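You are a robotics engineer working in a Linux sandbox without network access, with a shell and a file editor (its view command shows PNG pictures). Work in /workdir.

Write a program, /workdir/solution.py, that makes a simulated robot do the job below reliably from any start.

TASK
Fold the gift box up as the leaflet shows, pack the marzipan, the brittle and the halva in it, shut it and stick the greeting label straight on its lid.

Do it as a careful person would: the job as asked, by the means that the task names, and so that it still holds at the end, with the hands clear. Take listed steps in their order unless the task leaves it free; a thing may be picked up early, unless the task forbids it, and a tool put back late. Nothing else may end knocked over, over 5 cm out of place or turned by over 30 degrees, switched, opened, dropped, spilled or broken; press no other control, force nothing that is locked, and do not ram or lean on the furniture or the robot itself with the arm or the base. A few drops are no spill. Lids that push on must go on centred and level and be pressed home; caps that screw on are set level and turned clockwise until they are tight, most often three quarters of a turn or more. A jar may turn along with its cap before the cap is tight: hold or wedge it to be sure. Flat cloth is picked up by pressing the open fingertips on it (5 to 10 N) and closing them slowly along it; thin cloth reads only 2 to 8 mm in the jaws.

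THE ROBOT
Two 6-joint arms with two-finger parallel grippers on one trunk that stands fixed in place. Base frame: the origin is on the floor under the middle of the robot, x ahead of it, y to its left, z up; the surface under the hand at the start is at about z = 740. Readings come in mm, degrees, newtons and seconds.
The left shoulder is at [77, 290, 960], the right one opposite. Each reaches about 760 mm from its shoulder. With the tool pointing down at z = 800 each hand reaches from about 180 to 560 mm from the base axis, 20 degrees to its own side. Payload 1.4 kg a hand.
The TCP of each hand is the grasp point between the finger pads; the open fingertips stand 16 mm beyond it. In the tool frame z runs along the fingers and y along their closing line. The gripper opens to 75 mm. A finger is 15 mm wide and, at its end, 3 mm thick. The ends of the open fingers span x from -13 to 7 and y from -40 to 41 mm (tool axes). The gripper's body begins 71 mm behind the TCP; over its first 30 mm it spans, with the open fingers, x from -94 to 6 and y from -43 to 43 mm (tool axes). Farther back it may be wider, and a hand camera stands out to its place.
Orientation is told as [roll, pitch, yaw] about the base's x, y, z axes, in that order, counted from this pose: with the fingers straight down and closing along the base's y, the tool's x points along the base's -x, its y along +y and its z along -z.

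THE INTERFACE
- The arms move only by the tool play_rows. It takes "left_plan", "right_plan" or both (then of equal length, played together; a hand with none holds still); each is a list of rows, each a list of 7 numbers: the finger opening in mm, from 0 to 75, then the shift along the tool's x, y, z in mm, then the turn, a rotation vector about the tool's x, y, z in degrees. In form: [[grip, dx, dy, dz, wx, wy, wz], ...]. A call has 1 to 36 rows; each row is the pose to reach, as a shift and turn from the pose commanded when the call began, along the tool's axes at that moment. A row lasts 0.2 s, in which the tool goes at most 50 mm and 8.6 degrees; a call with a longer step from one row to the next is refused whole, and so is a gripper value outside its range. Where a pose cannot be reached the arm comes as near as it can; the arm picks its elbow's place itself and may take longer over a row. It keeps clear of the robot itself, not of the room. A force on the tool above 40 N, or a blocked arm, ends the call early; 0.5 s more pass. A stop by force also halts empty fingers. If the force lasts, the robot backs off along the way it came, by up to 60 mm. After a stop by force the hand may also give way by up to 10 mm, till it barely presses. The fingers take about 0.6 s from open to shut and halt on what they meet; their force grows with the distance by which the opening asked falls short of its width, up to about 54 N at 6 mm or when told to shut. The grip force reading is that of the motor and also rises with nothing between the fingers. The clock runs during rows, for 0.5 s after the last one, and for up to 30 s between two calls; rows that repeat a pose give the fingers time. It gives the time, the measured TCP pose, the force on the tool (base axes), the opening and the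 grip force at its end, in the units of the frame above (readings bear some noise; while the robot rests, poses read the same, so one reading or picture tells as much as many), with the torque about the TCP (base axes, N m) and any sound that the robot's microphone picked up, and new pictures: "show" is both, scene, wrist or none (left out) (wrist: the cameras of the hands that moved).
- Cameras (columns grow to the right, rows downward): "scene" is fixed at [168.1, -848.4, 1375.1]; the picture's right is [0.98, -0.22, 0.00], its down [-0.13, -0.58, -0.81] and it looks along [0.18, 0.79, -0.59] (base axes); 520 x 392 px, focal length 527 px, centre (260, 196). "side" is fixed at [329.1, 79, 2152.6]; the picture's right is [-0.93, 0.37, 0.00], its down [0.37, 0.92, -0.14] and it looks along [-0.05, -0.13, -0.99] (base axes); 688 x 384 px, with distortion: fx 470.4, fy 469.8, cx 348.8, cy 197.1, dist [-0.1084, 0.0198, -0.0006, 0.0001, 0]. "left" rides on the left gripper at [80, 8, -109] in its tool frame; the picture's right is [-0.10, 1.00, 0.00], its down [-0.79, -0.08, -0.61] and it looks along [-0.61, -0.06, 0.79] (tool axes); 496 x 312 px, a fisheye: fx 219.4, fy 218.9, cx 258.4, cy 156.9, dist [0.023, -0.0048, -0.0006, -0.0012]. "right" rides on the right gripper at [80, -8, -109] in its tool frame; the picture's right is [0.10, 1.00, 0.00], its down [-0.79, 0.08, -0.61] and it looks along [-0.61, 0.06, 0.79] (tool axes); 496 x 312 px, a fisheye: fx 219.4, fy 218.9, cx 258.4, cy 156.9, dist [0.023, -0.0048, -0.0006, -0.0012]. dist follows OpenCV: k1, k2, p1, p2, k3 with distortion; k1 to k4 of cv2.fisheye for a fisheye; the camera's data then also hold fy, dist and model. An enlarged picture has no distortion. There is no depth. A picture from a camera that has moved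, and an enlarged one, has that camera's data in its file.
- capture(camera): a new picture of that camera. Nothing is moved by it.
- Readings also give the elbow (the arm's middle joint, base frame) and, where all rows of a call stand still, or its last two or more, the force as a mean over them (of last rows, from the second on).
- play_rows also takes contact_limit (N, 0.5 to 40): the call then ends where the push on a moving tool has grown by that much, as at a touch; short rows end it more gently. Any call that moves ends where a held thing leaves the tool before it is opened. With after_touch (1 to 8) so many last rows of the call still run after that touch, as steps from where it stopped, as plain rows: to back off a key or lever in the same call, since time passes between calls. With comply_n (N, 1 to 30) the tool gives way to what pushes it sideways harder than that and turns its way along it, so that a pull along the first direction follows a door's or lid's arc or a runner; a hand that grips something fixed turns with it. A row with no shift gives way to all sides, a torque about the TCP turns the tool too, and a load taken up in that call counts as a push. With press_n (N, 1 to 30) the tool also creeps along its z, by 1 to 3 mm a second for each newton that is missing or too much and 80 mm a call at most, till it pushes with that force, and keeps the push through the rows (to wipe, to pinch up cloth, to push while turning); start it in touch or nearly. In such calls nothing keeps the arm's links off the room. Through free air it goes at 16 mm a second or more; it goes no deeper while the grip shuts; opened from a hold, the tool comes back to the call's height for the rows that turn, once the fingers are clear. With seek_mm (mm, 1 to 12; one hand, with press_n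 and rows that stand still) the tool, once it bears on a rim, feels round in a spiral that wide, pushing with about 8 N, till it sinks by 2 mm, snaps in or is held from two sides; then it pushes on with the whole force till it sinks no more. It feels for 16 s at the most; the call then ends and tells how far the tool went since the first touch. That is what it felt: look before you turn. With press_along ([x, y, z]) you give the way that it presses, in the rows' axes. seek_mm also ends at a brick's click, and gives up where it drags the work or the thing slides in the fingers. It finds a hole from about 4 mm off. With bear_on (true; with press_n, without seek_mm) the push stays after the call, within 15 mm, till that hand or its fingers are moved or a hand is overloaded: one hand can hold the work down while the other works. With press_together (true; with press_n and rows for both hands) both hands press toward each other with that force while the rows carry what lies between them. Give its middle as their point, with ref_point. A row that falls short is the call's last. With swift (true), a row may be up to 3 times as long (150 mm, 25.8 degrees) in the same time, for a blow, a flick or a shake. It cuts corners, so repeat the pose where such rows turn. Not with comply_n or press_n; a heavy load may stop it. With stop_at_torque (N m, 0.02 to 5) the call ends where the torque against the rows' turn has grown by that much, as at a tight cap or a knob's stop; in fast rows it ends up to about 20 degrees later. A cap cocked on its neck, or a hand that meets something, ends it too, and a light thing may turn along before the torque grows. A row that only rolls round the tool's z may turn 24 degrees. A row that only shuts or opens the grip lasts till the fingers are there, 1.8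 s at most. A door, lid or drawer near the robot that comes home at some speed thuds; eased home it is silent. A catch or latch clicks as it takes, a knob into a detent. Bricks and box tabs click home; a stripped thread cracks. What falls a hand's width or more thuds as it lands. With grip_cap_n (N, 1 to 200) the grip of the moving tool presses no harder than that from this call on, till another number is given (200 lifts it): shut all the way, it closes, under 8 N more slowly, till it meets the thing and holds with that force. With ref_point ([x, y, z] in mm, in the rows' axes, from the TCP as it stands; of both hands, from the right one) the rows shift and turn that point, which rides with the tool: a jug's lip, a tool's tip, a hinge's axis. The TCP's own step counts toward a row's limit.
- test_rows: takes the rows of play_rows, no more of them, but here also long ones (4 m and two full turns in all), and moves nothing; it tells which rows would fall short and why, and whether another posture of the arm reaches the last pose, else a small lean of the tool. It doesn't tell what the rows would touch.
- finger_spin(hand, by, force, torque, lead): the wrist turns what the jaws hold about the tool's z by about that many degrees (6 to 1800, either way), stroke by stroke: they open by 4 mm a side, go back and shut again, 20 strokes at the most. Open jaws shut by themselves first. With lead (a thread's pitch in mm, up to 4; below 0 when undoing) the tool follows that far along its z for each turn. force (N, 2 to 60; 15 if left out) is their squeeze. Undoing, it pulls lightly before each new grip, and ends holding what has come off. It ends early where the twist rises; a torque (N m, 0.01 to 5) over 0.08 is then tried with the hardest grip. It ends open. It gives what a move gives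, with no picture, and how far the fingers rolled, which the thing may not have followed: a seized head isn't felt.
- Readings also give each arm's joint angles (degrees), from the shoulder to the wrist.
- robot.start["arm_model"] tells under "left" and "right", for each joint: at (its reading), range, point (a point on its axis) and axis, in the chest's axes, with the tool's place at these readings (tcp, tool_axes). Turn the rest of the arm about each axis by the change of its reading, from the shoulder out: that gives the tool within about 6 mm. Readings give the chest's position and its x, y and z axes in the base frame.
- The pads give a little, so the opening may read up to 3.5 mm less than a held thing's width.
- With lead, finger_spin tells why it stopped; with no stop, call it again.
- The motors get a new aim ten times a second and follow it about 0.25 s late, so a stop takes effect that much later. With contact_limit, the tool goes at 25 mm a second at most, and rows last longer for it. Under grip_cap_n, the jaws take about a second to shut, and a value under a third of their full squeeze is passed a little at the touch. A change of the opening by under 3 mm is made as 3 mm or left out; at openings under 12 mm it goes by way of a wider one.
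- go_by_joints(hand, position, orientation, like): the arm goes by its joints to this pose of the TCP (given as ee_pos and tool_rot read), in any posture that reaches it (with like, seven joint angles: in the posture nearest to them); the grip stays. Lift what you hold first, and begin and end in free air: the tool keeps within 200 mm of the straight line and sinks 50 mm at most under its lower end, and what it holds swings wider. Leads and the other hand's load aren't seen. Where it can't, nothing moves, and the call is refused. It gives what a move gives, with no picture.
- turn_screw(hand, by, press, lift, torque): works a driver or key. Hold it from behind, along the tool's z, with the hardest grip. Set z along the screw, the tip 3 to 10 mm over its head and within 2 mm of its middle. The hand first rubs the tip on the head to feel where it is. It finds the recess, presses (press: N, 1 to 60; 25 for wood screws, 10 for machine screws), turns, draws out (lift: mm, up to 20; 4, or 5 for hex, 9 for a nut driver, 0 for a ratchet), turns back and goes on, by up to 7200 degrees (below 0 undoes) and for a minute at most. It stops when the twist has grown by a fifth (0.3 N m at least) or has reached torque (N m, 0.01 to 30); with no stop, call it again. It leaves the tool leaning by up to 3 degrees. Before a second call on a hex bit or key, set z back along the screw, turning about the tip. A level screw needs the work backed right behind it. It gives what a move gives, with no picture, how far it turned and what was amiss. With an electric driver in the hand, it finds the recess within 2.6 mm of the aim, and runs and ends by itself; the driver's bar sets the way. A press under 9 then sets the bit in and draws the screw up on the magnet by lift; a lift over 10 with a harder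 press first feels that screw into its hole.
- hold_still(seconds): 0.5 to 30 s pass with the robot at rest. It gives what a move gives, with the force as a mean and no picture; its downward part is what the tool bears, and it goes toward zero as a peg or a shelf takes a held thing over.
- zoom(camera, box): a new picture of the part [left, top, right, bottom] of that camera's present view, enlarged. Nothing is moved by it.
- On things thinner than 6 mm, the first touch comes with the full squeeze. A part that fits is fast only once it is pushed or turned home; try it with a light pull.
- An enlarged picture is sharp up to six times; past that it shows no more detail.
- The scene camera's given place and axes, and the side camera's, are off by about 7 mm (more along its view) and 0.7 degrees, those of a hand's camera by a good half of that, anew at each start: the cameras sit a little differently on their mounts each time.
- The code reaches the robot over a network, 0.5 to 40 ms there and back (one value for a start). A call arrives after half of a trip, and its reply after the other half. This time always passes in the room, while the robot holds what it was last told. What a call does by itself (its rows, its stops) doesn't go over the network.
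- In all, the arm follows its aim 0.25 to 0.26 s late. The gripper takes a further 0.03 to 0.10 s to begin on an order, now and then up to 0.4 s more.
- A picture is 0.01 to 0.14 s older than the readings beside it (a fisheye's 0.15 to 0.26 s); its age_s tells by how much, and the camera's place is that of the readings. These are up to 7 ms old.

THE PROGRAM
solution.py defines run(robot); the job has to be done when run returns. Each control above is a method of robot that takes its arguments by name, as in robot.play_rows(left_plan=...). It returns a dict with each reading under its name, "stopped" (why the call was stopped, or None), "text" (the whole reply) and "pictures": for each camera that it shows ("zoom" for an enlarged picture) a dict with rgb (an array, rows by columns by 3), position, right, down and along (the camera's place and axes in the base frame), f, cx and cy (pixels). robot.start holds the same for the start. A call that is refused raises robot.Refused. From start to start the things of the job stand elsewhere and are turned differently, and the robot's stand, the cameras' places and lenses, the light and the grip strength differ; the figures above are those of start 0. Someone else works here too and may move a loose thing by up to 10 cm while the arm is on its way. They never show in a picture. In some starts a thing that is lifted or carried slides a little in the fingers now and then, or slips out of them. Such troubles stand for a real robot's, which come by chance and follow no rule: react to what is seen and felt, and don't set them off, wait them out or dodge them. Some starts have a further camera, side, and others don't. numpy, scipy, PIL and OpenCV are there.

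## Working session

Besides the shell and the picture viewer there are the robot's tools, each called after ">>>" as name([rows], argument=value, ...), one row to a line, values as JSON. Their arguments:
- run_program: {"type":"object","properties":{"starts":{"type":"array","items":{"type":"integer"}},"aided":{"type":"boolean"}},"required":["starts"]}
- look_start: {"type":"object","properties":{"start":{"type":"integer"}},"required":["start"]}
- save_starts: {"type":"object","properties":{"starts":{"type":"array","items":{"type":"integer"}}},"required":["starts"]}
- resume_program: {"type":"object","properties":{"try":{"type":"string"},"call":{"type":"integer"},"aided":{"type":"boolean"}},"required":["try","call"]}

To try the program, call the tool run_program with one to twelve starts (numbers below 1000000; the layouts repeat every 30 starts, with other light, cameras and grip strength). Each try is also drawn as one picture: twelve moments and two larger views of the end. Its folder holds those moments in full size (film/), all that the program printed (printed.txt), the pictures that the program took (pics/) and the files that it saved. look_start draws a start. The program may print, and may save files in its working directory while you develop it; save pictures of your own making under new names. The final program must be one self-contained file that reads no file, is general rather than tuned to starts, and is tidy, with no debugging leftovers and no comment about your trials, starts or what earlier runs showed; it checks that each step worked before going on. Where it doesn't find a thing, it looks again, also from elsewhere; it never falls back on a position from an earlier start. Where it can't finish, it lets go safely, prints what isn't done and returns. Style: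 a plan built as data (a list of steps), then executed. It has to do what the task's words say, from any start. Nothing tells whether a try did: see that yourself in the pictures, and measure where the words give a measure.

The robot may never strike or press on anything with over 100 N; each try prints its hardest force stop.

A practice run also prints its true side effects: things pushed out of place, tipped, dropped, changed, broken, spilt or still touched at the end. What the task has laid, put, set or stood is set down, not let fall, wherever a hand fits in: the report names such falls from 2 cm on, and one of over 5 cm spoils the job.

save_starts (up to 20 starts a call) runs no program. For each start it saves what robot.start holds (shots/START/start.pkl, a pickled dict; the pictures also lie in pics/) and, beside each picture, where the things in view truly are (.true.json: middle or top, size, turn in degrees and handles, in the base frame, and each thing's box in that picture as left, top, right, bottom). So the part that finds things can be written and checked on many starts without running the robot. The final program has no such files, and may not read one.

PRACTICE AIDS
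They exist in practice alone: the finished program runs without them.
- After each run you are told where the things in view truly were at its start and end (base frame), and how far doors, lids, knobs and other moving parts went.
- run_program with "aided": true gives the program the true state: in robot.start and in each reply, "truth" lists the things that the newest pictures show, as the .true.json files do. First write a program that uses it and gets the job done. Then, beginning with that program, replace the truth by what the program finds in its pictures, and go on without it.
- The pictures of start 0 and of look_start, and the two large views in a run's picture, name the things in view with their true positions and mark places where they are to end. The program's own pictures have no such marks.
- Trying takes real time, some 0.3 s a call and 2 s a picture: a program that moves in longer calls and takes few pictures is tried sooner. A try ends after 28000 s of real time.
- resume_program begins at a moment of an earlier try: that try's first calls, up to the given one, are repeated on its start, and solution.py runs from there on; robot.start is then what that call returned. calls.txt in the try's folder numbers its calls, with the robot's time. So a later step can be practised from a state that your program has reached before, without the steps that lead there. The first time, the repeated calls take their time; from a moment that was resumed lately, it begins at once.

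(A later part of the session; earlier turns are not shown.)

View /workdir/v/a.png

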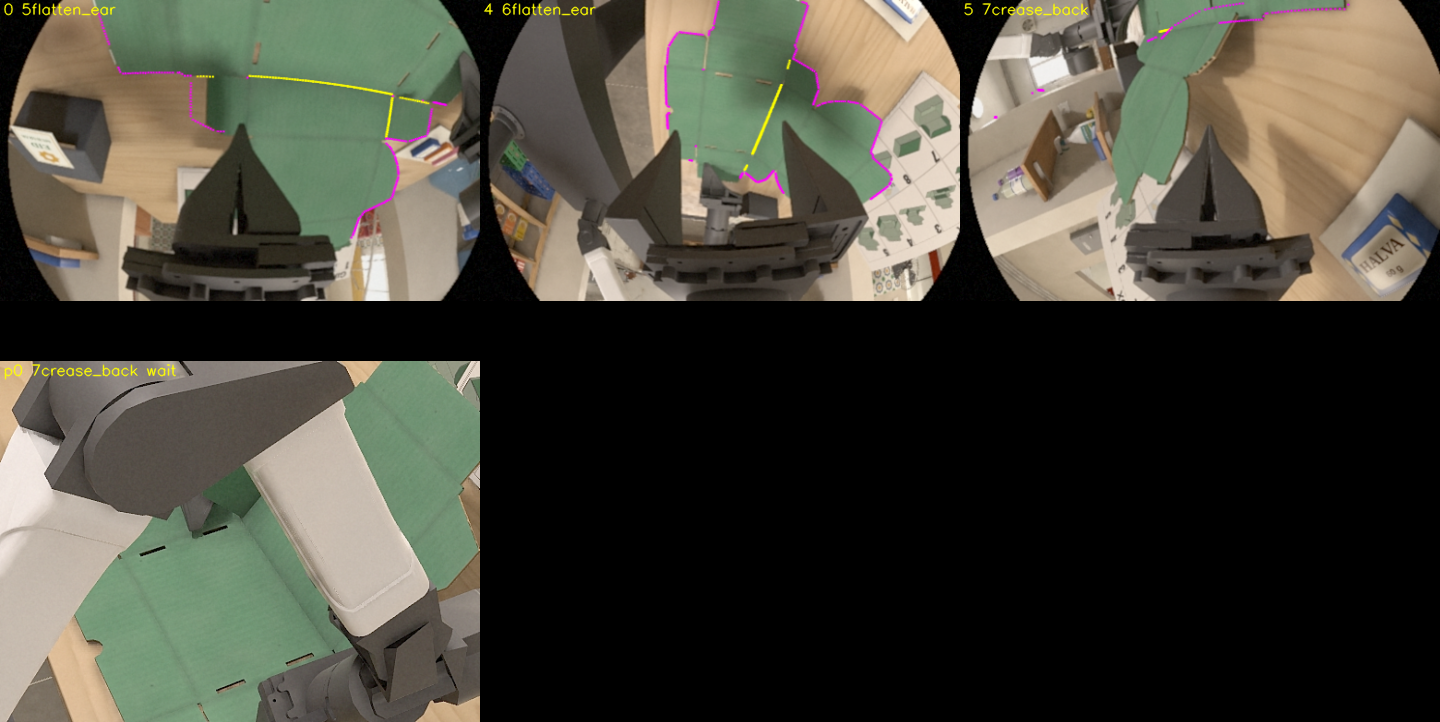

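```bash
cd /workdir; ls dev; cat dev/b.sh; cat dev/base.py dev/boxm.py
```

```text
b.sh
base.py
boxm.py
cal.py
cal2.py
cal3.py
calfit.py
core.py
dbg.py
drv.py
e1.py
e10.py
e11.py
e12.py
e13.py
e14.py
e15.py
e16.py
e2.py
e3.py
e4.py
e5.py
e6.py
e7.py
e8.py
e9.py
fingerfit.py
fold.py
geo.py
kin.py
lib.py
mk.sh
mot.py
old_vis.py
ops.py
ortho.py
plan.py
sh2.py
show.py
steps.py
trk.py
vis.py
#!/bin/sh
# b.sh LAST [RUN STEP] [extra python]
cd /workdir/dev; cat base.py boxm.py vis.py kin.py mot.py trk.py core.py fold.py $(ls side.py pack.py lid.py label.py 2>/dev/null) steps.py drv.py > ../solution.py
R=None; [ -n "$2" ] && [ "$2" != - ] && R="('$(basename $(ls -d /workdir/runs/$2*|head -1))',$3)"
printf '%s\n' "$4" "def run(robot): drive(robot,STEPS[:$1+1],$R)" >> ../solution.py; python3 -m py_compile ../solution.py
import numpy as np, cv2, time, pickle, json
from scipy.spatial.transform import Rotation as Rot
R0=np.diag([-1.,1.,-1.])
def rpy2R(r): return Rot.from_euler('xyz',r,degrees=True).as_matrix()@R0
def R2rpy(R): return Rot.from_matrix(R@R0.T).as_euler('xyz',degrees=True)
def rv(v): return Rot.from_rotvec(np.asarray(v,float),degrees=True).as_matrix()
def logR(R): return Rot.from_matrix(R).as_rotvec(degrees=True)
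def T_(R,p):
    T=np.eye(4); T[:3,:3]=R; T[:3,3]=p; return T
def inv(T): return T_(T[:3,:3].T,-T[:3,:3].T@T[:3,3])
def Rx(a): return rv([a,0,0])
def Ry(a): return rv([0,a,0])
def Rz(a): return rv([0,0,a])
def interp(A,B,s):
    return T_(A[:3,:3]@rv(s*logR(A[:3,:3].T@B[:3,:3])),A[:3,3]*(1-s)+B[:3,3]*s)
def pose(r,h): return T_(rpy2R(r[h+'_tool_rot']),r[h+'_ee_pos'])
def camT(p): return T_(np.stack([p['right'],p['down'],p['along']],1),p['position'])
def project(p,P,T=None):
    if T is None: T=camT(p)
    Q=(np.asarray(P,float)-T[:3,3])@T[:3,:3]
    f=p['f']; fy=p.get('fy',f)
    if p.get('model')=='fisheye':
        r=np.hypot(Q[...,0],Q[...,1])+1e-9; th=np.arctan2(r,Q[...,2]); k=p['dist']
        d=th*(1+k[0]*th**2+k[1]*th**4+k[2]*th**6+k[3]*th**8)/r
        x,y=Q[...,0]*d,Q[...,1]*d
    else:
        x,y=Q[...,0]/Q[...,2],Q[...,1]/Q[...,2]
        if 'dist' in p:
            k=p['dist']; r2=x*x+y*y; d=1+k[0]*r2+k[1]*r2**2+k[4]*r2**3
            x,y=x*d+2*k[2]*x*y+k[3]*(r2+2*x*x),y*d+k[2]*(r2+2*y*y)+2*k[3]*x*y
    return np.stack([f*x+p['cx'],fy*y+p['cy']],-1)
def loadpic(fn):
    p=json.load(open(fn.replace('.png','.json')))
    p={k:(np.array(v) if isinstance(v,list) else v) for k,v in p.items()}
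    p['rgb']=cv2.imread(fn)[:,:,::-1].copy(); return p
np.set_printoptions(precision=1,suppress=True,linewidth=200)
# ---- the blank, flat, in the box frame: x to the lid, y to the left, z up from the card's middle plane
HALF_T=1.4
XW,XL,XT=61.6,124.6,244.3
YW,YTOP,YIN,YEAR,YWING=98.35,161.3,168.0,95.0,87.1
def mir(pts,sx=1,sy=1):
    p=np.array(pts,float)*[sx,sy]
    return p if sx*sy>0 else p[::-1]
def sym(pts):
    p=np.array(pts,float); return np.vstack([p,(p*[1,-1])[::-1]])
EAR=[(64.5,95),(121.7,95),(119.4,127),(105.8,151.8),(68.5,151.8),(64.5,148)]
WING=[(126.5,87.1),(237.2,87.1),(218.3,140.6),(178.3,140.6),(161.3,131.4),(146.3,119.7),(138.3,111.8),(132,103),(128,95)]
PANELS={}
def add(name,parent,piv,axis,poly):
    poly=np.array(poly,float)
    if np.sum(poly[:,0]*np.roll(poly[:,1],-1)-poly[:,1]*np.roll(poly[:,0],-1))<0: poly=poly[::-1]
    PANELS[name]=dict(parent=parent,piv=np.r_[piv,0.],axis=np.r_[axis,0.],poly=poly)
add('base',None,(0,0),(1,0),sym([(-XW,YW),(XW,YW)]))
add('front','base',(-XW,0),(0,1),sym([(-XW,YEAR),(-124,YEAR),(-124,10),(-117,7),(-114,2)]))
add('back','base',(XW,0),(0,-1),sym([(XW,YEAR),(XL,YEAR)]))
add('lid','back',(XL,0),(0,-1),sym([(XL,YWING),(XT,YWING)]))
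add('tuck','lid',(XT,0),(0,-1),sym([(XT,82.5),(283,82.3),(291.5,78.6),(297.2,71.4),(300.6,62)]))
for s,n in ((1,'L'),(-1,'R')):
    add('outer'+n,'base',(0,s*YW),(s,0),mir([(-62.5,YW),(62.5,YW),(62.5,YTOP),(-62.5,YTOP)],1,s))
    add('top'+n,'outer'+n,(0,s*YTOP),(s,0),mir([(-58,YTOP),(58,YTOP),(58,YIN),(-58,YIN)],1,s))
    add('inner'+n,'top'+n,(0,s*YIN),(s,0),mir([(-58,YIN),(58,YIN),(55.3,228.3),(-55.3,228.3)],1,s))
    add('earF'+n,'front',(0,s*YEAR),(s,0),mir(EAR,-1,s))
    add('earB'+n,'back',(0,s*YEAR),(s,0),mir(EAR,1,s))
    add('wing'+n,'lid',(0,s*YWING),(s,0),mir(WING,1,s))
def frames(ang):
    F={}
    for n,p in PANELS.items():
        if p['parent'] is None: F[n]=np.eye(4); continue
        R=rv(p['axis']*ang.get(n,0.))
        F[n]=F[p['parent']]@T_(R,p['piv']-R@p['piv'])
    return F
def tf(T,P): return np.asarray(P,float)@T[:3,:3].T+T[:3,3]
def flat_outline(step=4.):
    pts,nrm=[],[]
    polys=[p['poly'].astype(np.float32) for p in PANELS.values()]
    for poly in polys:
        for a,b in zip(poly,np.roll(poly,-1,0)):
            L=np.linalg.norm(b-a)
            if L<6: continue
            d=(b-a)/L; n=np.array([d[1],-d[0]])
            for s in np.linspace(2.5,L-2.5,max(1,int(L/step))):
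                q=a+d*s
                if abs(q[1])>227 and 19<abs(q[0])<45: continue
                if all(cv2.pointPolygonTest(o,tuple(float(v) for v in q+n*k),False)<0 for o in polys for k in (1,7)):
                    pts.append(q); nrm.append(n)
    z=np.zeros((len(pts),1))
    return np.hstack([pts,z]),np.hstack([nrm,z])
def sample(img,u):
    u=(u-.5).astype(np.float32)
    return cv2.remap(img,u[...,0],u[...,1],cv2.INTER_LINEAR,borderMode=cv2.BORDER_CONSTANT,borderValue=np.nan)
def delta(x): return T_(rv(x[3:6]),x[:3])
def draw_box(img,p,B,ang,C=None,scale=1,col=(255,0,255)):
    F=frames(ang)
    for n,q in PANELS.items():
        poly=q['poly']; pts=np.vstack([np.linspace(a,b,6) for a,b in zip(poly,np.roll(poly,-1,0))])
        u=project(p,tf(B@F[n],np.c_[pts,np.full(len(pts),HALF_T)]),C)*scale-.5
        cv2.polylines(img,[(u*16).astype(np.int32)],True,col,1,cv2.LINE_AA,4)
    return img
```

```bash
cd /workdir; cat dev/mot.py dev/kin.py dev/core.py
```

```text
H=('left','right')
DEAD=np.array([.34,1.2,.93,.74,.72,.62])
LASH=np.array([.18,.08,.05,.08,.08,.16])
STIFF=np.radians([75,70,70,10,10,10.])
FLEX=np.array([0,.02,.01,.6,.38,.3])
TIP=np.array([1.,0,16])
def grav(K,q):
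    T,p,a=K.chain(q)
    tau=np.zeros(6)
    for c,m,l in (((p[1]+p[2])/2,1.5,2),((p[2]+p[3])/2,1.,3),(p[4],.8,5),(tf(T,[-40,0,-110]),1.,6)):
        tau[:l]+=np.sum(a[:l]*np.cross((c-p[:l])/1000,[0,0,-9.8*m]),1)
    return tau
class Arm:
    def __init__(s,h,r,model):
        s.h=h; s.K=Kin(model); s.off=np.zeros(6); s.mount=np.zeros(6); s.dead=DEAD.copy()
        s.q=joints(r,h); s.read(r); s.qc=s.q.copy(); s.cmd=s.K.fk(s.q); s.grip=min(75,r[h+'_finger_gap']); s.goal=s.pose(); s.load=np.zeros(6)
    def read(s,r):
        s.q=s.K.ik(pose(r,s.h),joints(r,s.h))[0]; s.gap=r[s.h+'_finger_gap']
    def lag(s): return np.clip((s.qc-s.load-s.q)/(.7*s.dead),-1,1) if hasattr(s,'load') else np.zeros(6)
    def bend(s,q,lag): return s.off+FLEX*grav(s.K,q)-LASH*lag
    def pose(s): return s.K.fk(s.q+s.bend(s.q,s.lag()))
    def camera(s,p): return s.pose()@inv(s.K.fk(s.q))@camT(p)@delta(s.mount)
    def force(s):
        J=s.K.jac(s.q)[1]; J[:3]*=180/np.pi/1000
        return np.linalg.solve(J.T,(s.qc-s.q)*STIFF)[:3]
    def rows(s,way):
        warned=0; out=[]; q=s.q.copy(); lag=s.lag(); last=s.cmd; g0=s.grip
        for T,g,F in way:
            qt,err=s.K.ik(T,q+s.off)
            if err>5 and not warned: warned=1; print('unreachable',s.h,T[:3,3],R2rpy(T[:3,:3]),qt,err)
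            qn=qt-s.bend(qt,0)
            lag=np.clip(lag+(qn+LASH*lag-q)/.15,-1,1)
            q=qn+LASH*lag
            _,p,a=s.K.chain(q)
            load=np.sum(a*np.cross((tf(T,TIP)-p)/1000,F),1)/STIFF
            qc=np.clip(q+lag*s.dead+load,s.K.rng[:,0]+.3,s.K.rng[:,1]-.3)
            out.append((s.K.fk(qc),g,qc,load))
        return out
def step_size(A,B): return max(np.linalg.norm(A[:3,3]-B[:3,3])/49,np.linalg.norm(logR(A[:3,:3].T@B[:3,:3]))/8.4)
class Bot:
    def __init__(s,robot):
        s.robot=robot; s.r=robot.start
        s.arm={h:Arm(h,s.r,s.r['arm_model'][h]) for h in H}
    def take(s,r):
        s.r=r
        for a in s.arm.values(): a.read(r)
        return r
    def jump(s,h,T):
        a=s.arm[h]; q,_=a.K.ik(T,[25,30,90,60,90,25]); q=q-a.bend(q,0); C=a.K.fk(q)
        s.take(s.robot.go_by_joints(hand=h,position=[float(v) for v in C[:3,3]],orientation=[float(v) for v in R2rpy(C[:3,:3])]))
        a.cmd=C; a.qc=q; a.goal=T; a.load=np.zeros(6)
    def play(s,ways,**kw):
        n=max(len(v) for v in ways.values())
        rows={h:s.arm[h].rows(v+[v[-1]]*(n-len(v))) for h,v in ways.items()}
        fine={h:[] for h in rows}; last={h:s.arm[h].cmd for h in rows}
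        for i in range(n):
            m=int(np.ceil(max(1e-3,*(step_size(last[h],rows[h][i][0]) for h in rows))))
            for h in rows:
                fine[h]+=[(interp(last[h],rows[h][i][0],(k+1)/m),)+rows[h][i][1:] for k in range(m)]; last[h]=rows[h][i][0]
        n=len(fine[h])
        for k in range(0,n,36):
            plans={}
            for h,v in fine.items():
                I=inv(s.arm[h].cmd)
                plans[h+'_plan']=[[float(np.clip(g,0,75))]+[float(x) for x in np.r_[(I@T)[:3,3],logR((I@T)[:3,:3])]] for T,g,_,_ in v[k:k+36]]
            s.take(s.robot.play_rows(**plans,**{**kw,**({} if k+36>=n else {'show':'none'})}))
            for h,v in fine.items():
                a=s.arm[h]; a.cmd,a.grip,a.qc,a.load=v[k:k+36][-1]; a.goal=ways[h][-1][0]
            for k_,v_ in s.r.items():
                if 'out of reach' in k_: print('SHORT',k_[:5],v_)
            if s.r['stopped']:
                print('STOP',s.r['stopped'])
                for h in rows:
                    a=s.arm[h]; a.qc=a.q.copy(); a.cmd=a.K.fk(a.q); a.load=np.zeros(6); a.goal=a.pose()
                break
        return s.r
    def move(s,mm=20,deg=5,hold=0,kw={},**tg):
        """each target: pose or (pose, grip[, force])"""
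        legs={}
        for h,Ts in tg.items():
            if not isinstance(Ts,list): Ts=[Ts]
            a=s.arm[h]; A=a.goal; g0=a.grip; F0=getattr(a,'F',np.zeros(3)); v=[]
            for T in Ts:
                T=T if isinstance(T,tuple) else (T,)
                B=T[0]; g1=T[1] if len(T)>1 and T[1] is not None else g0; F1=np.array(T[2],float) if len(T)>2 else np.zeros(3)
                n=int(max(1,np.ceil(np.linalg.norm(A[:3,3]-B[:3,3])/mm),np.ceil(np.linalg.norm(logR(A[:3,:3].T@B[:3,:3]))/deg),np.ceil(np.linalg.norm(F1-F0)/3)))
                v+=[(interp(A,B,t),g0+(g1-g0)*t,F0+(F1-F0)*t) for t in np.arange(1,n+1)/n]
                A,g0,F0=B,g1,F1
            legs[h]=v+[v[-1]]*hold; a.F=F0
        return s.play(legs,**kw)
    def err(s,h):
        a=s.arm[h]; return tf(a.pose(),TIP)-tf(a.goal,TIP)
    def settle(s,*hs,tol=1.2,tries=3):
        for _ in range(tries):
            todo=[h for h in hs if np.linalg.norm(s.err(h))>tol]
            if not todo: break
            for h in todo:
                a=s.arm[h]; qt,_=a.K.ik(a.goal,a.q); e=qt-(a.q+a.bend(a.q,a.lag())); lead=a.qc-a.q
                J=a.K.jac(a.q)[1]
                big=np.abs(e)*np.linalg.norm(J[:3],axis=0)>.35*tol
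                qc=np.where(~big,a.qc,np.where(lead*e>0,a.qc+e+np.sign(e)*np.maximum(0,.8*a.dead-np.abs(lead)),a.q+e+np.sign(e)*.85*a.dead))
                a.next=qc
            plans={}
            for h in todo:
                a=s.arm[h]; T=a.K.fk(a.next); D=inv(a.cmd)@T
                plans[h+'_plan']=[[float(a.grip)]+[float(x)*t for x in np.r_[D[:3,3],logR(D[:3,:3])]] for t in (.5,1)]
                a.cmd=T; a.qc=a.next
            s.take(s.robot.play_rows(**plans))
def at(p,R,pt=TIP): return T_(R,np.asarray(p,float)-R@np.asarray(pt,float))
JOINTS=(0,1,3,4,5,6)
class Kin:
    def __init__(s,m,chest=960.):
        s.at=np.array(m['at'])[list(JOINTS)]; s.rng=np.array(m['range'])[list(JOINTS)]
        s.pt=np.array(m['point'])[list(JOINTS)]+[0,0,chest]; s.ax=np.array(m['axis'])[list(JOINTS)]
        s.ax/=np.linalg.norm(s.ax,axis=1)[:,None]
        u,_,v=np.linalg.svd(np.array(m['tool_axes']).T)
        s.T0=T_(u@v,np.array(m['tcp'])+[0,0,chest])
    def chain(s,q):
        T=np.eye(4); pts=[]; axs=[]
        for p,a,d in zip(s.pt,s.ax,np.radians(q-s.at)):
            pts.append(T[:3,:3]@p+T[:3,3]); axs.append(T[:3,:3]@a)
            R=cv2.Rodrigues(a*d)[0]; T=T@T_(R,p-R@p)
        return T@s.T0,np.array(pts),np.array(axs)
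    def fk(s,q): return s.chain(q)[0]
    def jac(s,q):
        T,p,a=s.chain(q)
        return T,np.vstack([np.radians(np.cross(a,T[:3,3]-p)).T,a.T])
    def ik(s,G,q,n=30):
        q=np.array(q,float)
        for _ in range(n):
            T,J=s.jac(q); e=np.r_[G[:3,3]-T[:3,3],np.degrees(cv2.Rodrigues(G[:3,:3]@T[:3,:3].T)[0][:,0])]
            if np.abs(e).max()<.02: break
            w=np.array([1,1,1,4,4,4.]); Jw=J*w[:,None]
            d=np.linalg.solve(Jw.T@Jw+.02*np.eye(6),Jw.T@(e*w))
            q=np.clip(q+d*min(1,25/np.abs(d).max()),s.rng[:,0],s.rng[:,1])
        return q,np.linalg.norm(e[:3])+4*np.linalg.norm(e[3:])
def joints(r,h): return np.array(r[h+'_joint angles'])[list(JOINTS)]
S=dict(left=1,right=-1); LR=dict(left='L',right='R'); OTHER=dict(left='right',right='left')
OPEN=75; TABLE=740.; CARD_Z=741.5
CREASE=.0138
class Trouble(Exception):
    """A step did not go as planned."""
def sincos(a): return np.sin(np.radians(a)),np.cos(np.radians(a))
def axes(z,x):
    z=np.array(z,float)/np.linalg.norm(z); x=np.array(x,float); x=x-z*(x@z); x/=np.linalg.norm(x)
    return np.stack([x,np.cross(z,x),z],1)
def hand(h,lean,pitch=0,yaw=0):
    """Tool axes: leaning outward, pitched (below 0 the fingers point ahead), and turned so that the camera goes outward."""
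    return Rx(-S[h]*lean)@Ry(pitch)@Rz(-S[h]*yaw)@R0
def up(T,z): return planar(0,0,0,z)@T
def back_off(T,d): return T@planar(0,0,0,-d)
def yaw_of(T): return np.degrees(np.arctan2(T[1,0],T[0,0]))
def finger_points(gap):
    z=np.linspace(15,-50,27); edge=np.interp(-z,[-15,-6,15,30,40,43],[-4,-14,-35,-55,-75,-94]); thick=np.interp(-z,[-15,0,12,30,50],[3,5.3,7.6,15,24])
    P=np.vstack([np.c_[edge,0*z+3,z],np.c_[0*z+6,thick,z]])+[0,gap/2,0]
    return np.vstack([P,P*[1,-1,1]])
def touch(F,panel,R,spot,side=-1,gap=0):
    """The tool's pose with its tip at a spot of a panel and the fingers just touching the outer (-1) or inner (1) face."""
    T=at([*spot,0],F[:3,:3].T@R); P=tf(T,finger_points(gap))
    T[2,3]+=side*(HALF_T-(P[outside(panel,P)<.5,2]*side).min())
    return F@T
class Core:
    def __init__(s,robot):
        s.robot=robot; s.bot=Bot(robot); s.arm=s.bot.arm; s.B=planar(350,-30,0,CARD_Z); s.ang={n:0. for n in NAMES}
        s.frame={}; s.holding=set(); s.error=(8,3.5)
    def move(s,**k): return s.bot.move(**k)
    def view(s,camera):
        p=s.robot.capture(camera=camera)['pictures'][camera]; hands=[(a.pose(),a.gap,h==camera) for h,a in s.arm.items()]
        if camera not in H: return View(p,camT(p),hands,None,(8,.8))
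        a=s.arm[camera]; return View(p,a.camera(p),hands,tf(a.pose(),TIP),s.error)
    def look(s,*hs,scan={},moved=None,must=True):
        """Finds the box afresh with these hands' cameras; scan: hinges that have been worked, with the range they may be in."""
        views=[s.view(h) for h in hs]; moved=moved or ((3,3,1) if s.holding else (10,10,3))
        spread={n:2. for n in NAMES if s.ang[n]>5}; spread.update({n:12. for n in scan})
        def fit(B,reaches):
            f=Fit(views,B,s.ang).refine(spread,moved,reaches)
            for n,(low,high) in scan.items(): f.scan(n,low,high)
            return f.refine({**spread,**{n:5. for n in scan}},(3,3,1),(6,4,2.5)) if scan else f
        f=fit(s.B,(14,8,5,3,2.5))
        if f.share<.8 and must:
            f=max([f]+[fit(B,(20,12,8,5,3,2.5)) for B in search(views,s.B,s.ang,24 if s.holding else 120,10 if s.holding else 35,3)],key=Fit.score)
        s.seen(hs,f)
        if not f.sound():
            if must: raise Trouble('the box is not to be made out')
            return f
        s.B,s.ang=f.B,f.ang; s.frame.update({h:f.B for h in H if h not in s.holding}); s.frame.update({h:E@f.B for h,E in zip(hs,f.shifts)})
        return f
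    def seen(s,hs,f): pass
    def home_pose(s,h): return s.B@at([-25,S[h]*160,185],hand(h,15,0,75))
    def home(s,*hs,grip=OPEN): s.move(mm=35,deg=7,hold=2,**{h:(s.home_pose(h),grip) for h in hs})
    def survey(s,**scan):
        free=[h for h in H if h not in s.holding]; s.home(*free)
        return s.look(*free,scan=scan)
    def aim(s,grip=0,**poses):
        """Goes to these poses (box frame, the last near the work) and measures there how the box lies for each hand."""
        s.move(mm=35,deg=7,hold=2,**{h:[(s.frame[h]@T,grip) for T in Ts] for h,Ts in poses.items()})
        s.look(*poses,must=False)
    def hold(s,h,spot,R,force=11):
        """Pins the card to the table with the shut fingertips."""
        T=at([*spot,HALF_T],R); s.aim(**{h:[back_off(up(T,20),90),up(T,25)]}); T=s.frame[h]@T
        s.move(mm=8,hold=1,**{h:[(up(T,10),0),(T,0),(T,0,[0,0,-force])]}); s.holding.add(h)
    def let_go(s,h):
        if h in s.holding:
            T=s.arm[h].goal; s.holding.remove(h)
            s.move(mm=25,**{h:[(T,0),(up(T,15),0),(back_off(up(T,20),90),0)]})
    def stroke(s,h,panel,keys,spot,side=-1,push=1.,gap=0):
        """Waypoints (box frame) that swing a panel through keys of (angle, lean, pitch, yaw), with the force its crease takes."""
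        keys=np.array(keys,float); p=PANELS[panel]; way=[]
        radius=np.linalg.norm(np.cross(np.r_[spot,0]-p['piv'],p['axis'])); width=np.ptp(p['poly']@p['axis'][:2])
        for t in np.linspace(0,len(keys)-1,int(np.abs(np.diff(keys[:,0])).sum()/9)+2):
            a,*turn=[np.interp(t,range(len(keys)),k) for k in keys.T]; F=frames({**s.ang,panel:a})[panel]
            bend=max(0,min(a-s.ang[panel],max(.45*a,15))) if side<0 else -15
            way.append((touch(F,panel,hand(h,*turn),spot,side,gap),gap,F[:3,2]*push*CREASE*width*bend/radius))
        return way
    def follow(s,ways,**k):
        return s.move(**{'mm':10,**k},**{h:[(s.frame[h]@w[0],w[1],s.frame[h][:3,:3]@(w[2] if len(w)>2 else np.zeros(3))) for w in way] for h,way in ways.items()})
    def wait(s,seconds): s.bot.take(s.robot.hold_still(seconds=seconds))
    # ---- finding the blank and calibrating the arms on it
    def find_blank(s):
        views=[s.view(c) for c in s.robot.start['pictures']]
        fits=[Fit(views,B,s.ang).refine({},(15,15,5),(24,16,10,6,4,2.5)) for B in search(views,planar(350,-30,0,CARD_Z),s.ang,220,45,2)]
        f=max(fits,key=Fit.score)
        if not f.sound(): raise Trouble('the blank is not to be made out')
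        s.B=f.B; s.frame={h:s.B for h in H}
    def calibrate(s):
        """Looks at the flat blank from several postures and fits each arm's joint offsets and camera mount."""
        x,y=np.clip(s.B[0,3]+50,340,420),s.B[1,3]*.7; shots={h:[] for h in H}
        s.move(mm=35,deg=7,**{h:T_(a.pose()[:3,:3],np.r_[a.pose()[:2,3],max(a.pose()[2,3],950)]) for h,a in s.arm.items()})
        for dx,dy,z,*turn in ((-20,150,930,10,0,0),(20,120,870,0,-25,-20),(-30,170,860,48,5,0),(30,180,875,30,-25,25),(-40,150,885,20,-5,85),(10,165,845,20,0,10)):
            s.move(mm=35,deg=7,hold=3,**{h:(T_(hand(h,*turn),[x+dx,y+S[h]*dy,z]),OPEN) for h in H})
            for h,a in s.arm.items():
                v=s.view(h); f=Fit([v],s.B,s.ang).refine({},(.01,.01,.01),(26,18,12,8,5,3,2.5))
                if f.sound(): shots[h].append((a.q.copy(),a.bend(a.q,a.lag())-a.off,inv(a.K.fk(a.q))@camT(v.p),inv(f.shifts[0]@s.B)@v.C,np.abs(a.qc-a.q),v.p))
        if min(map(len,shots.values()))<4: raise Trouble('too few views of the blank')
        mounts={h:fit_mount([t[5] for t in shots[h]],shots[h][0][2],OPEN) for h in H}
        def misses(x):
            out=[]
            for h,own in zip(H,x[3:].reshape(2,12)):
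                out.append(np.linalg.cholesky(mounts[h][1]).T@(own[6:]-mounts[h][0]))
                for q,bend,X,C,_,_ in shots[h]:
                    model=s.arm[h].K.fk(q+bend+own[:6]); true=s.B@planar(*x[:3])@C@inv(X@delta(own[6:]))
                    out.append(np.r_[tf(true,TIP)-tf(model,TIP),logR(true[:3,:3]@model[:3,:3].T)*4])
            return np.ravel(out)*2
        own=np.r_[1/np.array([1,1.2,1.2,2,1.5,2]),np.zeros(6)]
        x,r,_=robust_fit(misses,np.r_[np.zeros(9),mounts['left'][0],np.zeros(6),mounts['right'][0]],2,3,np.r_[1/6,1/6,1,own,own])
        if np.percentile(np.abs(r),90)>14: raise Trouble('the views of the blank disagree')
        for h,own in zip(H,x[3:].reshape(2,12)):
            a=s.arm[h]; a.off,a.mount=own[:6],own[6:]; a.goal=a.pose(); a.dead=(DEAD+np.median([t[4] for t in shots[h]],0))/2
        s.B=s.B@planar(*x[:3]); s.frame={h:s.B for h in H}; s.error=(4,1.2); s.cal=(x,np.percentile(np.abs(r),90)/2)
```

```bash
cd /workdir; cat dev/fold.py dev/steps.py dev/drv.py
```

```text
class Fold(Core):
    def pads(s,x,way,lean=14,**k):
        """Moves both outer finger pads alike; way: (y, z, squeeze, press). Returns where the pads are in the box frame."""
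        pad={h:[1,S[h]*OPEN/2,15] for h in H}
        s.follow({h:[(at([x,S[h]*y,z+s.floor[h]],hand(h,lean),pad[h]),OPEN,[0,-S[h]*f,-fz]) for y,z,f,fz in way] for h in H},**k)
        return {h:tf(inv(s.frame[h])@s.arm[h].pose(),pad[h]) for h in H}
    def prise(s,x,root,length,top=40):
        """Lifts two opposite flaps off the table by squeezing their edges between the hands' pads."""
        edge=root+length; s.floor={h:0 for h in H}
        s.aim(OPEN,**{h:[at([x,S[h]*(edge+12),z],hand(h,14),[1,S[h]*OPEN/2,15]) for z in (90,28)] for h in H})
        p=s.pads(x,[(edge+12,12,0,0),(edge+12,-1.5,0,0),(edge+12,-1.5,0,4)],hold=1); s.floor={h:p[h][2]+1.5 for h in H}
        s.pads(x,[(edge-2,-1.5,0,4),(edge-2,-1.5,9,4)],mm=5,hold=1)
        arc=[(root+length*sincos(a)[1]-2,length*sincos(a)[0]-3,9*(1-a/70),0) for a in (6,12,20,30,top)]
        s.pads(x,[(edge-2,-1.5,9,0)]+arc,mm=5,hold=10)
        s.pads(x,[(arc[-1][0]+4,arc[-1][1]-6,0,0),(edge+12,20,0,0)],mm=12,hold=2)
    def ear_grip(s,h,wall,slant,out=32,along=28):
        u,w=np.array([0,S[h],0.]),np.array([1,0,0.]); si,co=sincos(slant); ear='earB'+LR[h]
        return frames({'back':wall,ear:80})[ear]@at([XW+along,S[h]*(YEAR+out),0],axes(-(co*u+si*w),si*u-co*w),[1,0,15])
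    def prise_back_ears(s):
        s.survey(); s.prise(88,YEAR,56.8); s.ang.update(earBL=16,earBR=16); s.look(*H,scan=dict(earBL=(0,40),earBR=(0,40)))
    def raise_back(s):
        """Takes the back wall by both ears, stands it up and carries the blank to the working place by it."""
        arc=[(YEAR+56.8*sincos(a)[1],56.8*sincos(a)[0]-15,0,0) for a in (22,30,40,50,60,70,78)]
        s.pads(88,[(YEAR+63,4,0,0)]+arc,mm=8,hold=2)
        s.follow({h:[(s.ear_grip(h,0,0,40),14),(s.ear_grip(h,0,0),14),(s.ear_grip(h,0,0),0)] for h in H},hold=2)
        if min(a.gap for a in s.arm.values())<1: raise Trouble('an ear is not in the jaws')
        start={h:up(s.frame[h],-2) for h in H}; way=inv(s.B)@s.place
        def carried(h,t): return start[h]@interp(np.eye(4),way,t)
        s.move(mm=10,hold=2,**{h:[(carried(h,.4*(a/48)**2)@s.ear_grip(h,a,0),0) for a in (8,16,24,32,40,48)] for h in H})
        for h in H:
            a,b=(carried(h,.4)@s.ear_grip(h,48,*g) for g in ((0,32,28),(45,32,38)))
            s.move(mm=10,hold=2,**{h:[(a,16),(b,16),(b,16),(b,0)]})
        s.move(mm=10,hold=12,**{h:[(carried(h,.4+.6*t)@s.ear_grip(h,48+42*t,45,32,38),0) for t in (.2,.4,.6,.8,1)] for h in H})
        s.B=s.place; s.frame={h:carried(h,1) for h in H}; s.ang.update(back=88,earBL=48,earBR=80)
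        s.release_ear('left'); s.look('left',scan=dict(back=(75,95),earBL=(20,70)),moved=(8,8,3),must=False)
        s.holding.add('right'); s.hold_flap('left'); s.holding.remove('right')
        s.release_ear('right'); s.ang.update(back=52,earBR=48); s.survey(back=(35,70),earBR=(20,70))
    def release_ear(s,h):
        T=s.arm[h].goal; s.move(mm=20,hold=2,**{h:[(T,OPEN),(T,OPEN),(T,OPEN),(up(back_off(T,70),40),OPEN)]})
    def hold_flap(s,h):
        s.hold(h,(-35,S[h]*150),hand(h,35)); s.let_go(OTHER[h]) if s.arm[OTHER[h]].goal[2,3]<TABLE+25 else None
    def hold_base(s,h,x,y=65):
        s.hold(h,(x,S[h]*y),hand(h,30,-6,90)); s.let_go(OTHER[h])
    def flatten_ear(s,h):
        """Presses a back ear flat again, so that it clears the side flap while the wall is creased."""
        ear='earB'+LR[h]
        if OTHER[h] not in s.holding: s.hold_flap(OTHER[h])
        way=s.stroke(h,ear,[(s.ang[ear]+25,5,-25,0),(-3,5,-25,0)],(XW+28,S[h]*(YEAR+40)),1)
        s.aim(**{h:[back_off(way[0][0],90),back_off(way[0][0],45)]}); s.follow({h:[way[0][:2]]+way},hold=12)
        s.follow({h:[(back_off(way[-1][0],80),0)]},mm=25); s.ang[ear]=12; s.survey(**{'back':(0,80),ear:(0,60)})
    def crease_back(s):
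        if 'right' not in s.holding: s.hold_flap('right')
        way=s.stroke('left','back',[(72,58,5,0),(90,54,0,0),(146,50,0,0)],(XW+45,78)); R=hand('left',60,5)
        behind=[at(p,R) for p in ((0,230,130),(135,200,70),(135,165,42))]
        s.aim(left=behind); s.follow({'left':[(at((135,78,36),R),0),(at((110,78,38),R),0)]+way+[(*way[-1][:2],way[-1][2]*1.6)]})
        s.wait(7)
        s.follow({'left':[w[:2] for w in way[::-2][:-1]]+[(at((95,78,42),R),0),(at((100,190,60),R),0),(behind[0],0)]},mm=18)
        s.ang.update(back=84); s.survey(back=(0,100),earBL=(0,60),earBR=(0,60),lid=(0,40))
    def crease_front(s):
        h='right'
        if 'left' not in s.holding: s.hold_base('left',15,70)
        def pad(x,z,f=0,fz=0): return at([x,-55,z],hand(h,0,-14,90),[1,OPEN/2,15]),OPEN,[f,0,-fz]
        s.aim(OPEN,right=[pad(-136,100)[0],pad(-136,28)[0]])
        s.follow({h:[pad(-136,12),pad(-136,-1.5),pad(-136,-1.5,0,4)]},hold=1); z=tf(inv(s.frame[h])@s.arm[h].pose(),[1,OPEN/2,15])[2]
        s.follow({h:[pad(-122,z,0,4),pad(-122,z,6,4)]},mm=5,hold=1)
        arc=[pad(-XW-62.4*sincos(a)[1]+2,z+62.4*sincos(a)[0]-1.5,6*(1-a/90)) for a in (6,12,20,30,40,48)]
        s.follow({h:[pad(-122,z,6)]+arc},mm=5,hold=12)
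        s.follow({h:[pad(-110,38),pad(-140,25)]},hold=2); s.ang['front']=24; s.look(h,scan=dict(front=(0,45)))
        if s.ang['front']<12: raise Trouble('the front wall did not lift')
        way=s.stroke(h,'front',[(45,12,-25,90),(90,28,-12,90),(115,30,-5,90),(146,30,3,90)],(-XW-48,-62))
        s.follow({h:[(at((-140,-58,8),hand(h,0,-22,90)),0),(at((-118,-58,5),hand(h,0,-25,90)),0)]+way+[(*way[-1][:2],way[-1][2]*1.6)]})
        s.wait(7)
        s.follow({h:[w[:2] for w in way[::-2][:4]]+[(at((-95,-62,50),hand(h,20,-12,90)),0),(at((-95,-90,120),hand(h,20,-5,90)),0)]},mm=18)
        s.ang.update(front=84); s.survey(front=(0,100),earFR=(0,40))
    def crease_ear(s,h,wall):
        ear='ear'+wall+LR[h]
        if OTHER[h] not in s.holding or s.arm[OTHER[h]].goal[2,3]>1e4: s.hold_base(OTHER[h],0,55)
        if wall=='F': keys=[(s.ang[ear]-18,15,0,90),(45,20,0,90),(90,33,0,90),(148,35,3,90)]
        else: keys=[(s.ang[ear]-18,50,0,0),(45,50,-10,0),(90,45,-35,0),(148,42,-42,0)]
        way=s.stroke(h,ear,keys,((XW+27)*(1 if wall=='B' else -1),S[h]*(YEAR+42))); first=way[0][0]
        s.aim(**{h:([at((0,S[h]*230,130),first[:3,:3])] if wall=='B' else [])+[back_off(first,90),back_off(first,45)]})
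        s.follow({h:way+[(*way[-1][:2],way[-1][2]*2)]}); s.wait(6)
        leave=s.stroke(h,ear,[(140,*keys[-1][1:]),(85,*keys[2][1:]),(62,*keys[2][1:])],((XW+27)*(1 if wall=='B' else -1),S[h]*(YEAR+42)))
        s.follow({h:[w[:2] for w in leave]+[(back_off(leave[-1][0],80),0)]},mm=18)
        s.ang[ear]=84; s.survey(**{ear:(30,100),dict(F='front',B='back')[wall]:(60,95)})
class Job(Fold):
    def choose_place(s):
        T=s.robot.things; left=min(T[n]['centre'][1] for n in ('marzipan','brittle','halva'))-70; right=T['greeting label']['centre'][1]+70
        s.place=planar(385,np.clip((left+right)/2+10,-90,60),0,CARD_Z)
STEPS=[('find_blank',),('calibrate',),('choose_place',),('prise_back_ears',),('raise_back',),('flatten_ear','right'),('flatten_ear','left'),('crease_back',),('crease_front',),
 ('crease_ear','right','F'),('crease_ear','right','B'),('crease_ear','left','F'),('crease_ear','left','B')]
def ints(v): return ','.join(f'{x:.0f}' for x in v)
SHORT={'front wall':'front','back wall':'back','lid':'lid','tuck flap':'tuck'}
for s_,n_ in (('left','L'),('right','R')):
    SHORT.update({s_+' outer wall':'outer'+n_,s_+' wall top':'top'+n_,s_+' inner wall':'inner'+n_,s_+' front ear':'earF'+n_,s_+' back ear':'earB'+n_,s_+' lid wing':'wing'+n_})
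class Rec:
    def __init__(s,robot,n):
        s._r=robot; s.start=robot.start; s.Refused=robot.Refused; s.n=n; s.things={}; s.fresh={}; s.eat(robot.start)
    def eat(s,r):
        for t in r.get('truth',[]):
            s.things[t['name']]=t
            if 'now' in t and t['name'][9:] in SHORT: s.fresh[SHORT[t['name'][9:]]]=t['now']
    def __getattr__(s,n):
        def f(**k):
            if n=='play_rows': s.fresh={}
            r=getattr(s._r,n)(**k); s.n+=1; s.eat(r); return r
        return f
class Dev(Job):
    def true_B(s):
        t=s.robot.things['gift box']; return planar(*t['centre'][:2],t['yaw']+90,CARD_Z)
    def seen(s,hs,f):
        r=s.robot; D=inv(s.true_B())@f.B if r.things else np.eye(4); bad=[f'{n}={f.ang[n]:.0f}({a:.0f})' for n,a in r.fresh.items() if abs(a-f.ang[n])>5]
        if bad or not f.sound() or f.share<.75 or np.linalg.norm(D[:2,3])>9 or VERBOSE:
            print(f'  look#{len(s.log)}',''.join(h[0] for h in hs),f.count,f'{f.share:.2f} d{ints([*D[:2,3],yaw_of(D)])}',*bad,*[ints(e[:3]) for e in f.errors if VERBOSE])
        s.log.append(dict(step=s.step,views=[(v.p,v.C,v.pivot,v.error) for v in f.views],hs=hs,hands={h:(a.pose(),a.gap) for h,a in s.arm.items()},B0=s.B,ang0=dict(s.ang),B=f.B,ang=f.ang,shifts=f.shifts,true=dict(r.fresh),trueB=s.true_B() if r.things else None))
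    def peek(s,name='',cam='scene',size=210,at=(10,0,60)):
        p=s.cams.get(cam) or s.robot.capture(camera=cam)['pictures'][cam]; s.cams[cam]=p
        m=tf(s.B,at); u=project(p,m); w=size*p['f']/np.linalg.norm(m-p['position']); hh,ww=p['rgb'].shape[:2]
        r=s.robot.zoom(camera=cam,box=[int(v) for v in (max(0,u[0]-w),max(0,u[1]-w*.7),min(ww,u[0]+w),min(hh,u[1]+w*.7))])
        s.peeks.append((f'{s.step} {name}',r['pictures']['zoom']['rgb']))
    def state(s,names=None): return ' '.join(f'{n}={a:.0f}' for n,a in sorted(s.robot.fresh.items()) if (abs(a)>4 if names is None else n in names))
    def wait(s,seconds):
        super().wait(seconds)
        if PEEK: s.peek('wait'); print('   held',s.state(),*[f'e{ints(s.bot.err(h))}' for h in H])
def drive(robot,steps,resume=None):
    """steps: names of Dev methods with arguments; resume: (run, index of the last step done)"""
    if resume:
        d=pickle.load(open(f'/workdir/runs/{resume[0]}/state{resume[1]}.pkl','rb')); s=Dev.__new__(Dev); s.robot=Rec(robot,d.pop('n')); s.robot.things=d.pop('things')
        s.bot=Bot.__new__(Bot); s.bot.robot=s.robot; s.bot.r=robot.start; s.arm=s.bot.arm={}
        for h,v in d.pop('arm').items():
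            a=s.arm[h]=Arm.__new__(Arm); a.__dict__.update(v); a.K=Kin.__new__(Kin); a.K.__dict__.update(v['K'])
        s.__dict__.update(d)
    else: s=Dev(Rec(robot,0)); s.cams={c:p for c,p in robot.start['pictures'].items() if c not in H}
    s.log=[]; s.peeks=[]
    try:
        for i,(name,*args) in enumerate(steps):
            if resume and i<=resume[1]: continue
            s.step=f'{i}{name}'; getattr(s,name)(*args); t=s.robot.things.get('gift box')
            print(i,name,*args,'@',s.robot.n,ints([*t['centre'][:2],t['yaw']+90,t['tilt']]) if t else '',s.state())
            d={k:v for k,v in s.__dict__.items() if k not in ('robot','bot','arm','log','peeks')}
            pickle.dump({**d,'n':s.robot.n,'things':s.robot.things,'arm':{h:a.__dict__|{'K':a.K.__dict__} for h,a in s.arm.items()}},open(f'state{i}.pkl','wb'))
    except Trouble as e: print('TROUBLE',s.step,e); s.peek('trouble')
    finally: pickle.dump((s.log,s.peeks),open('log.pkl','wb'))
VERBOSE=0; PEEK=1
```

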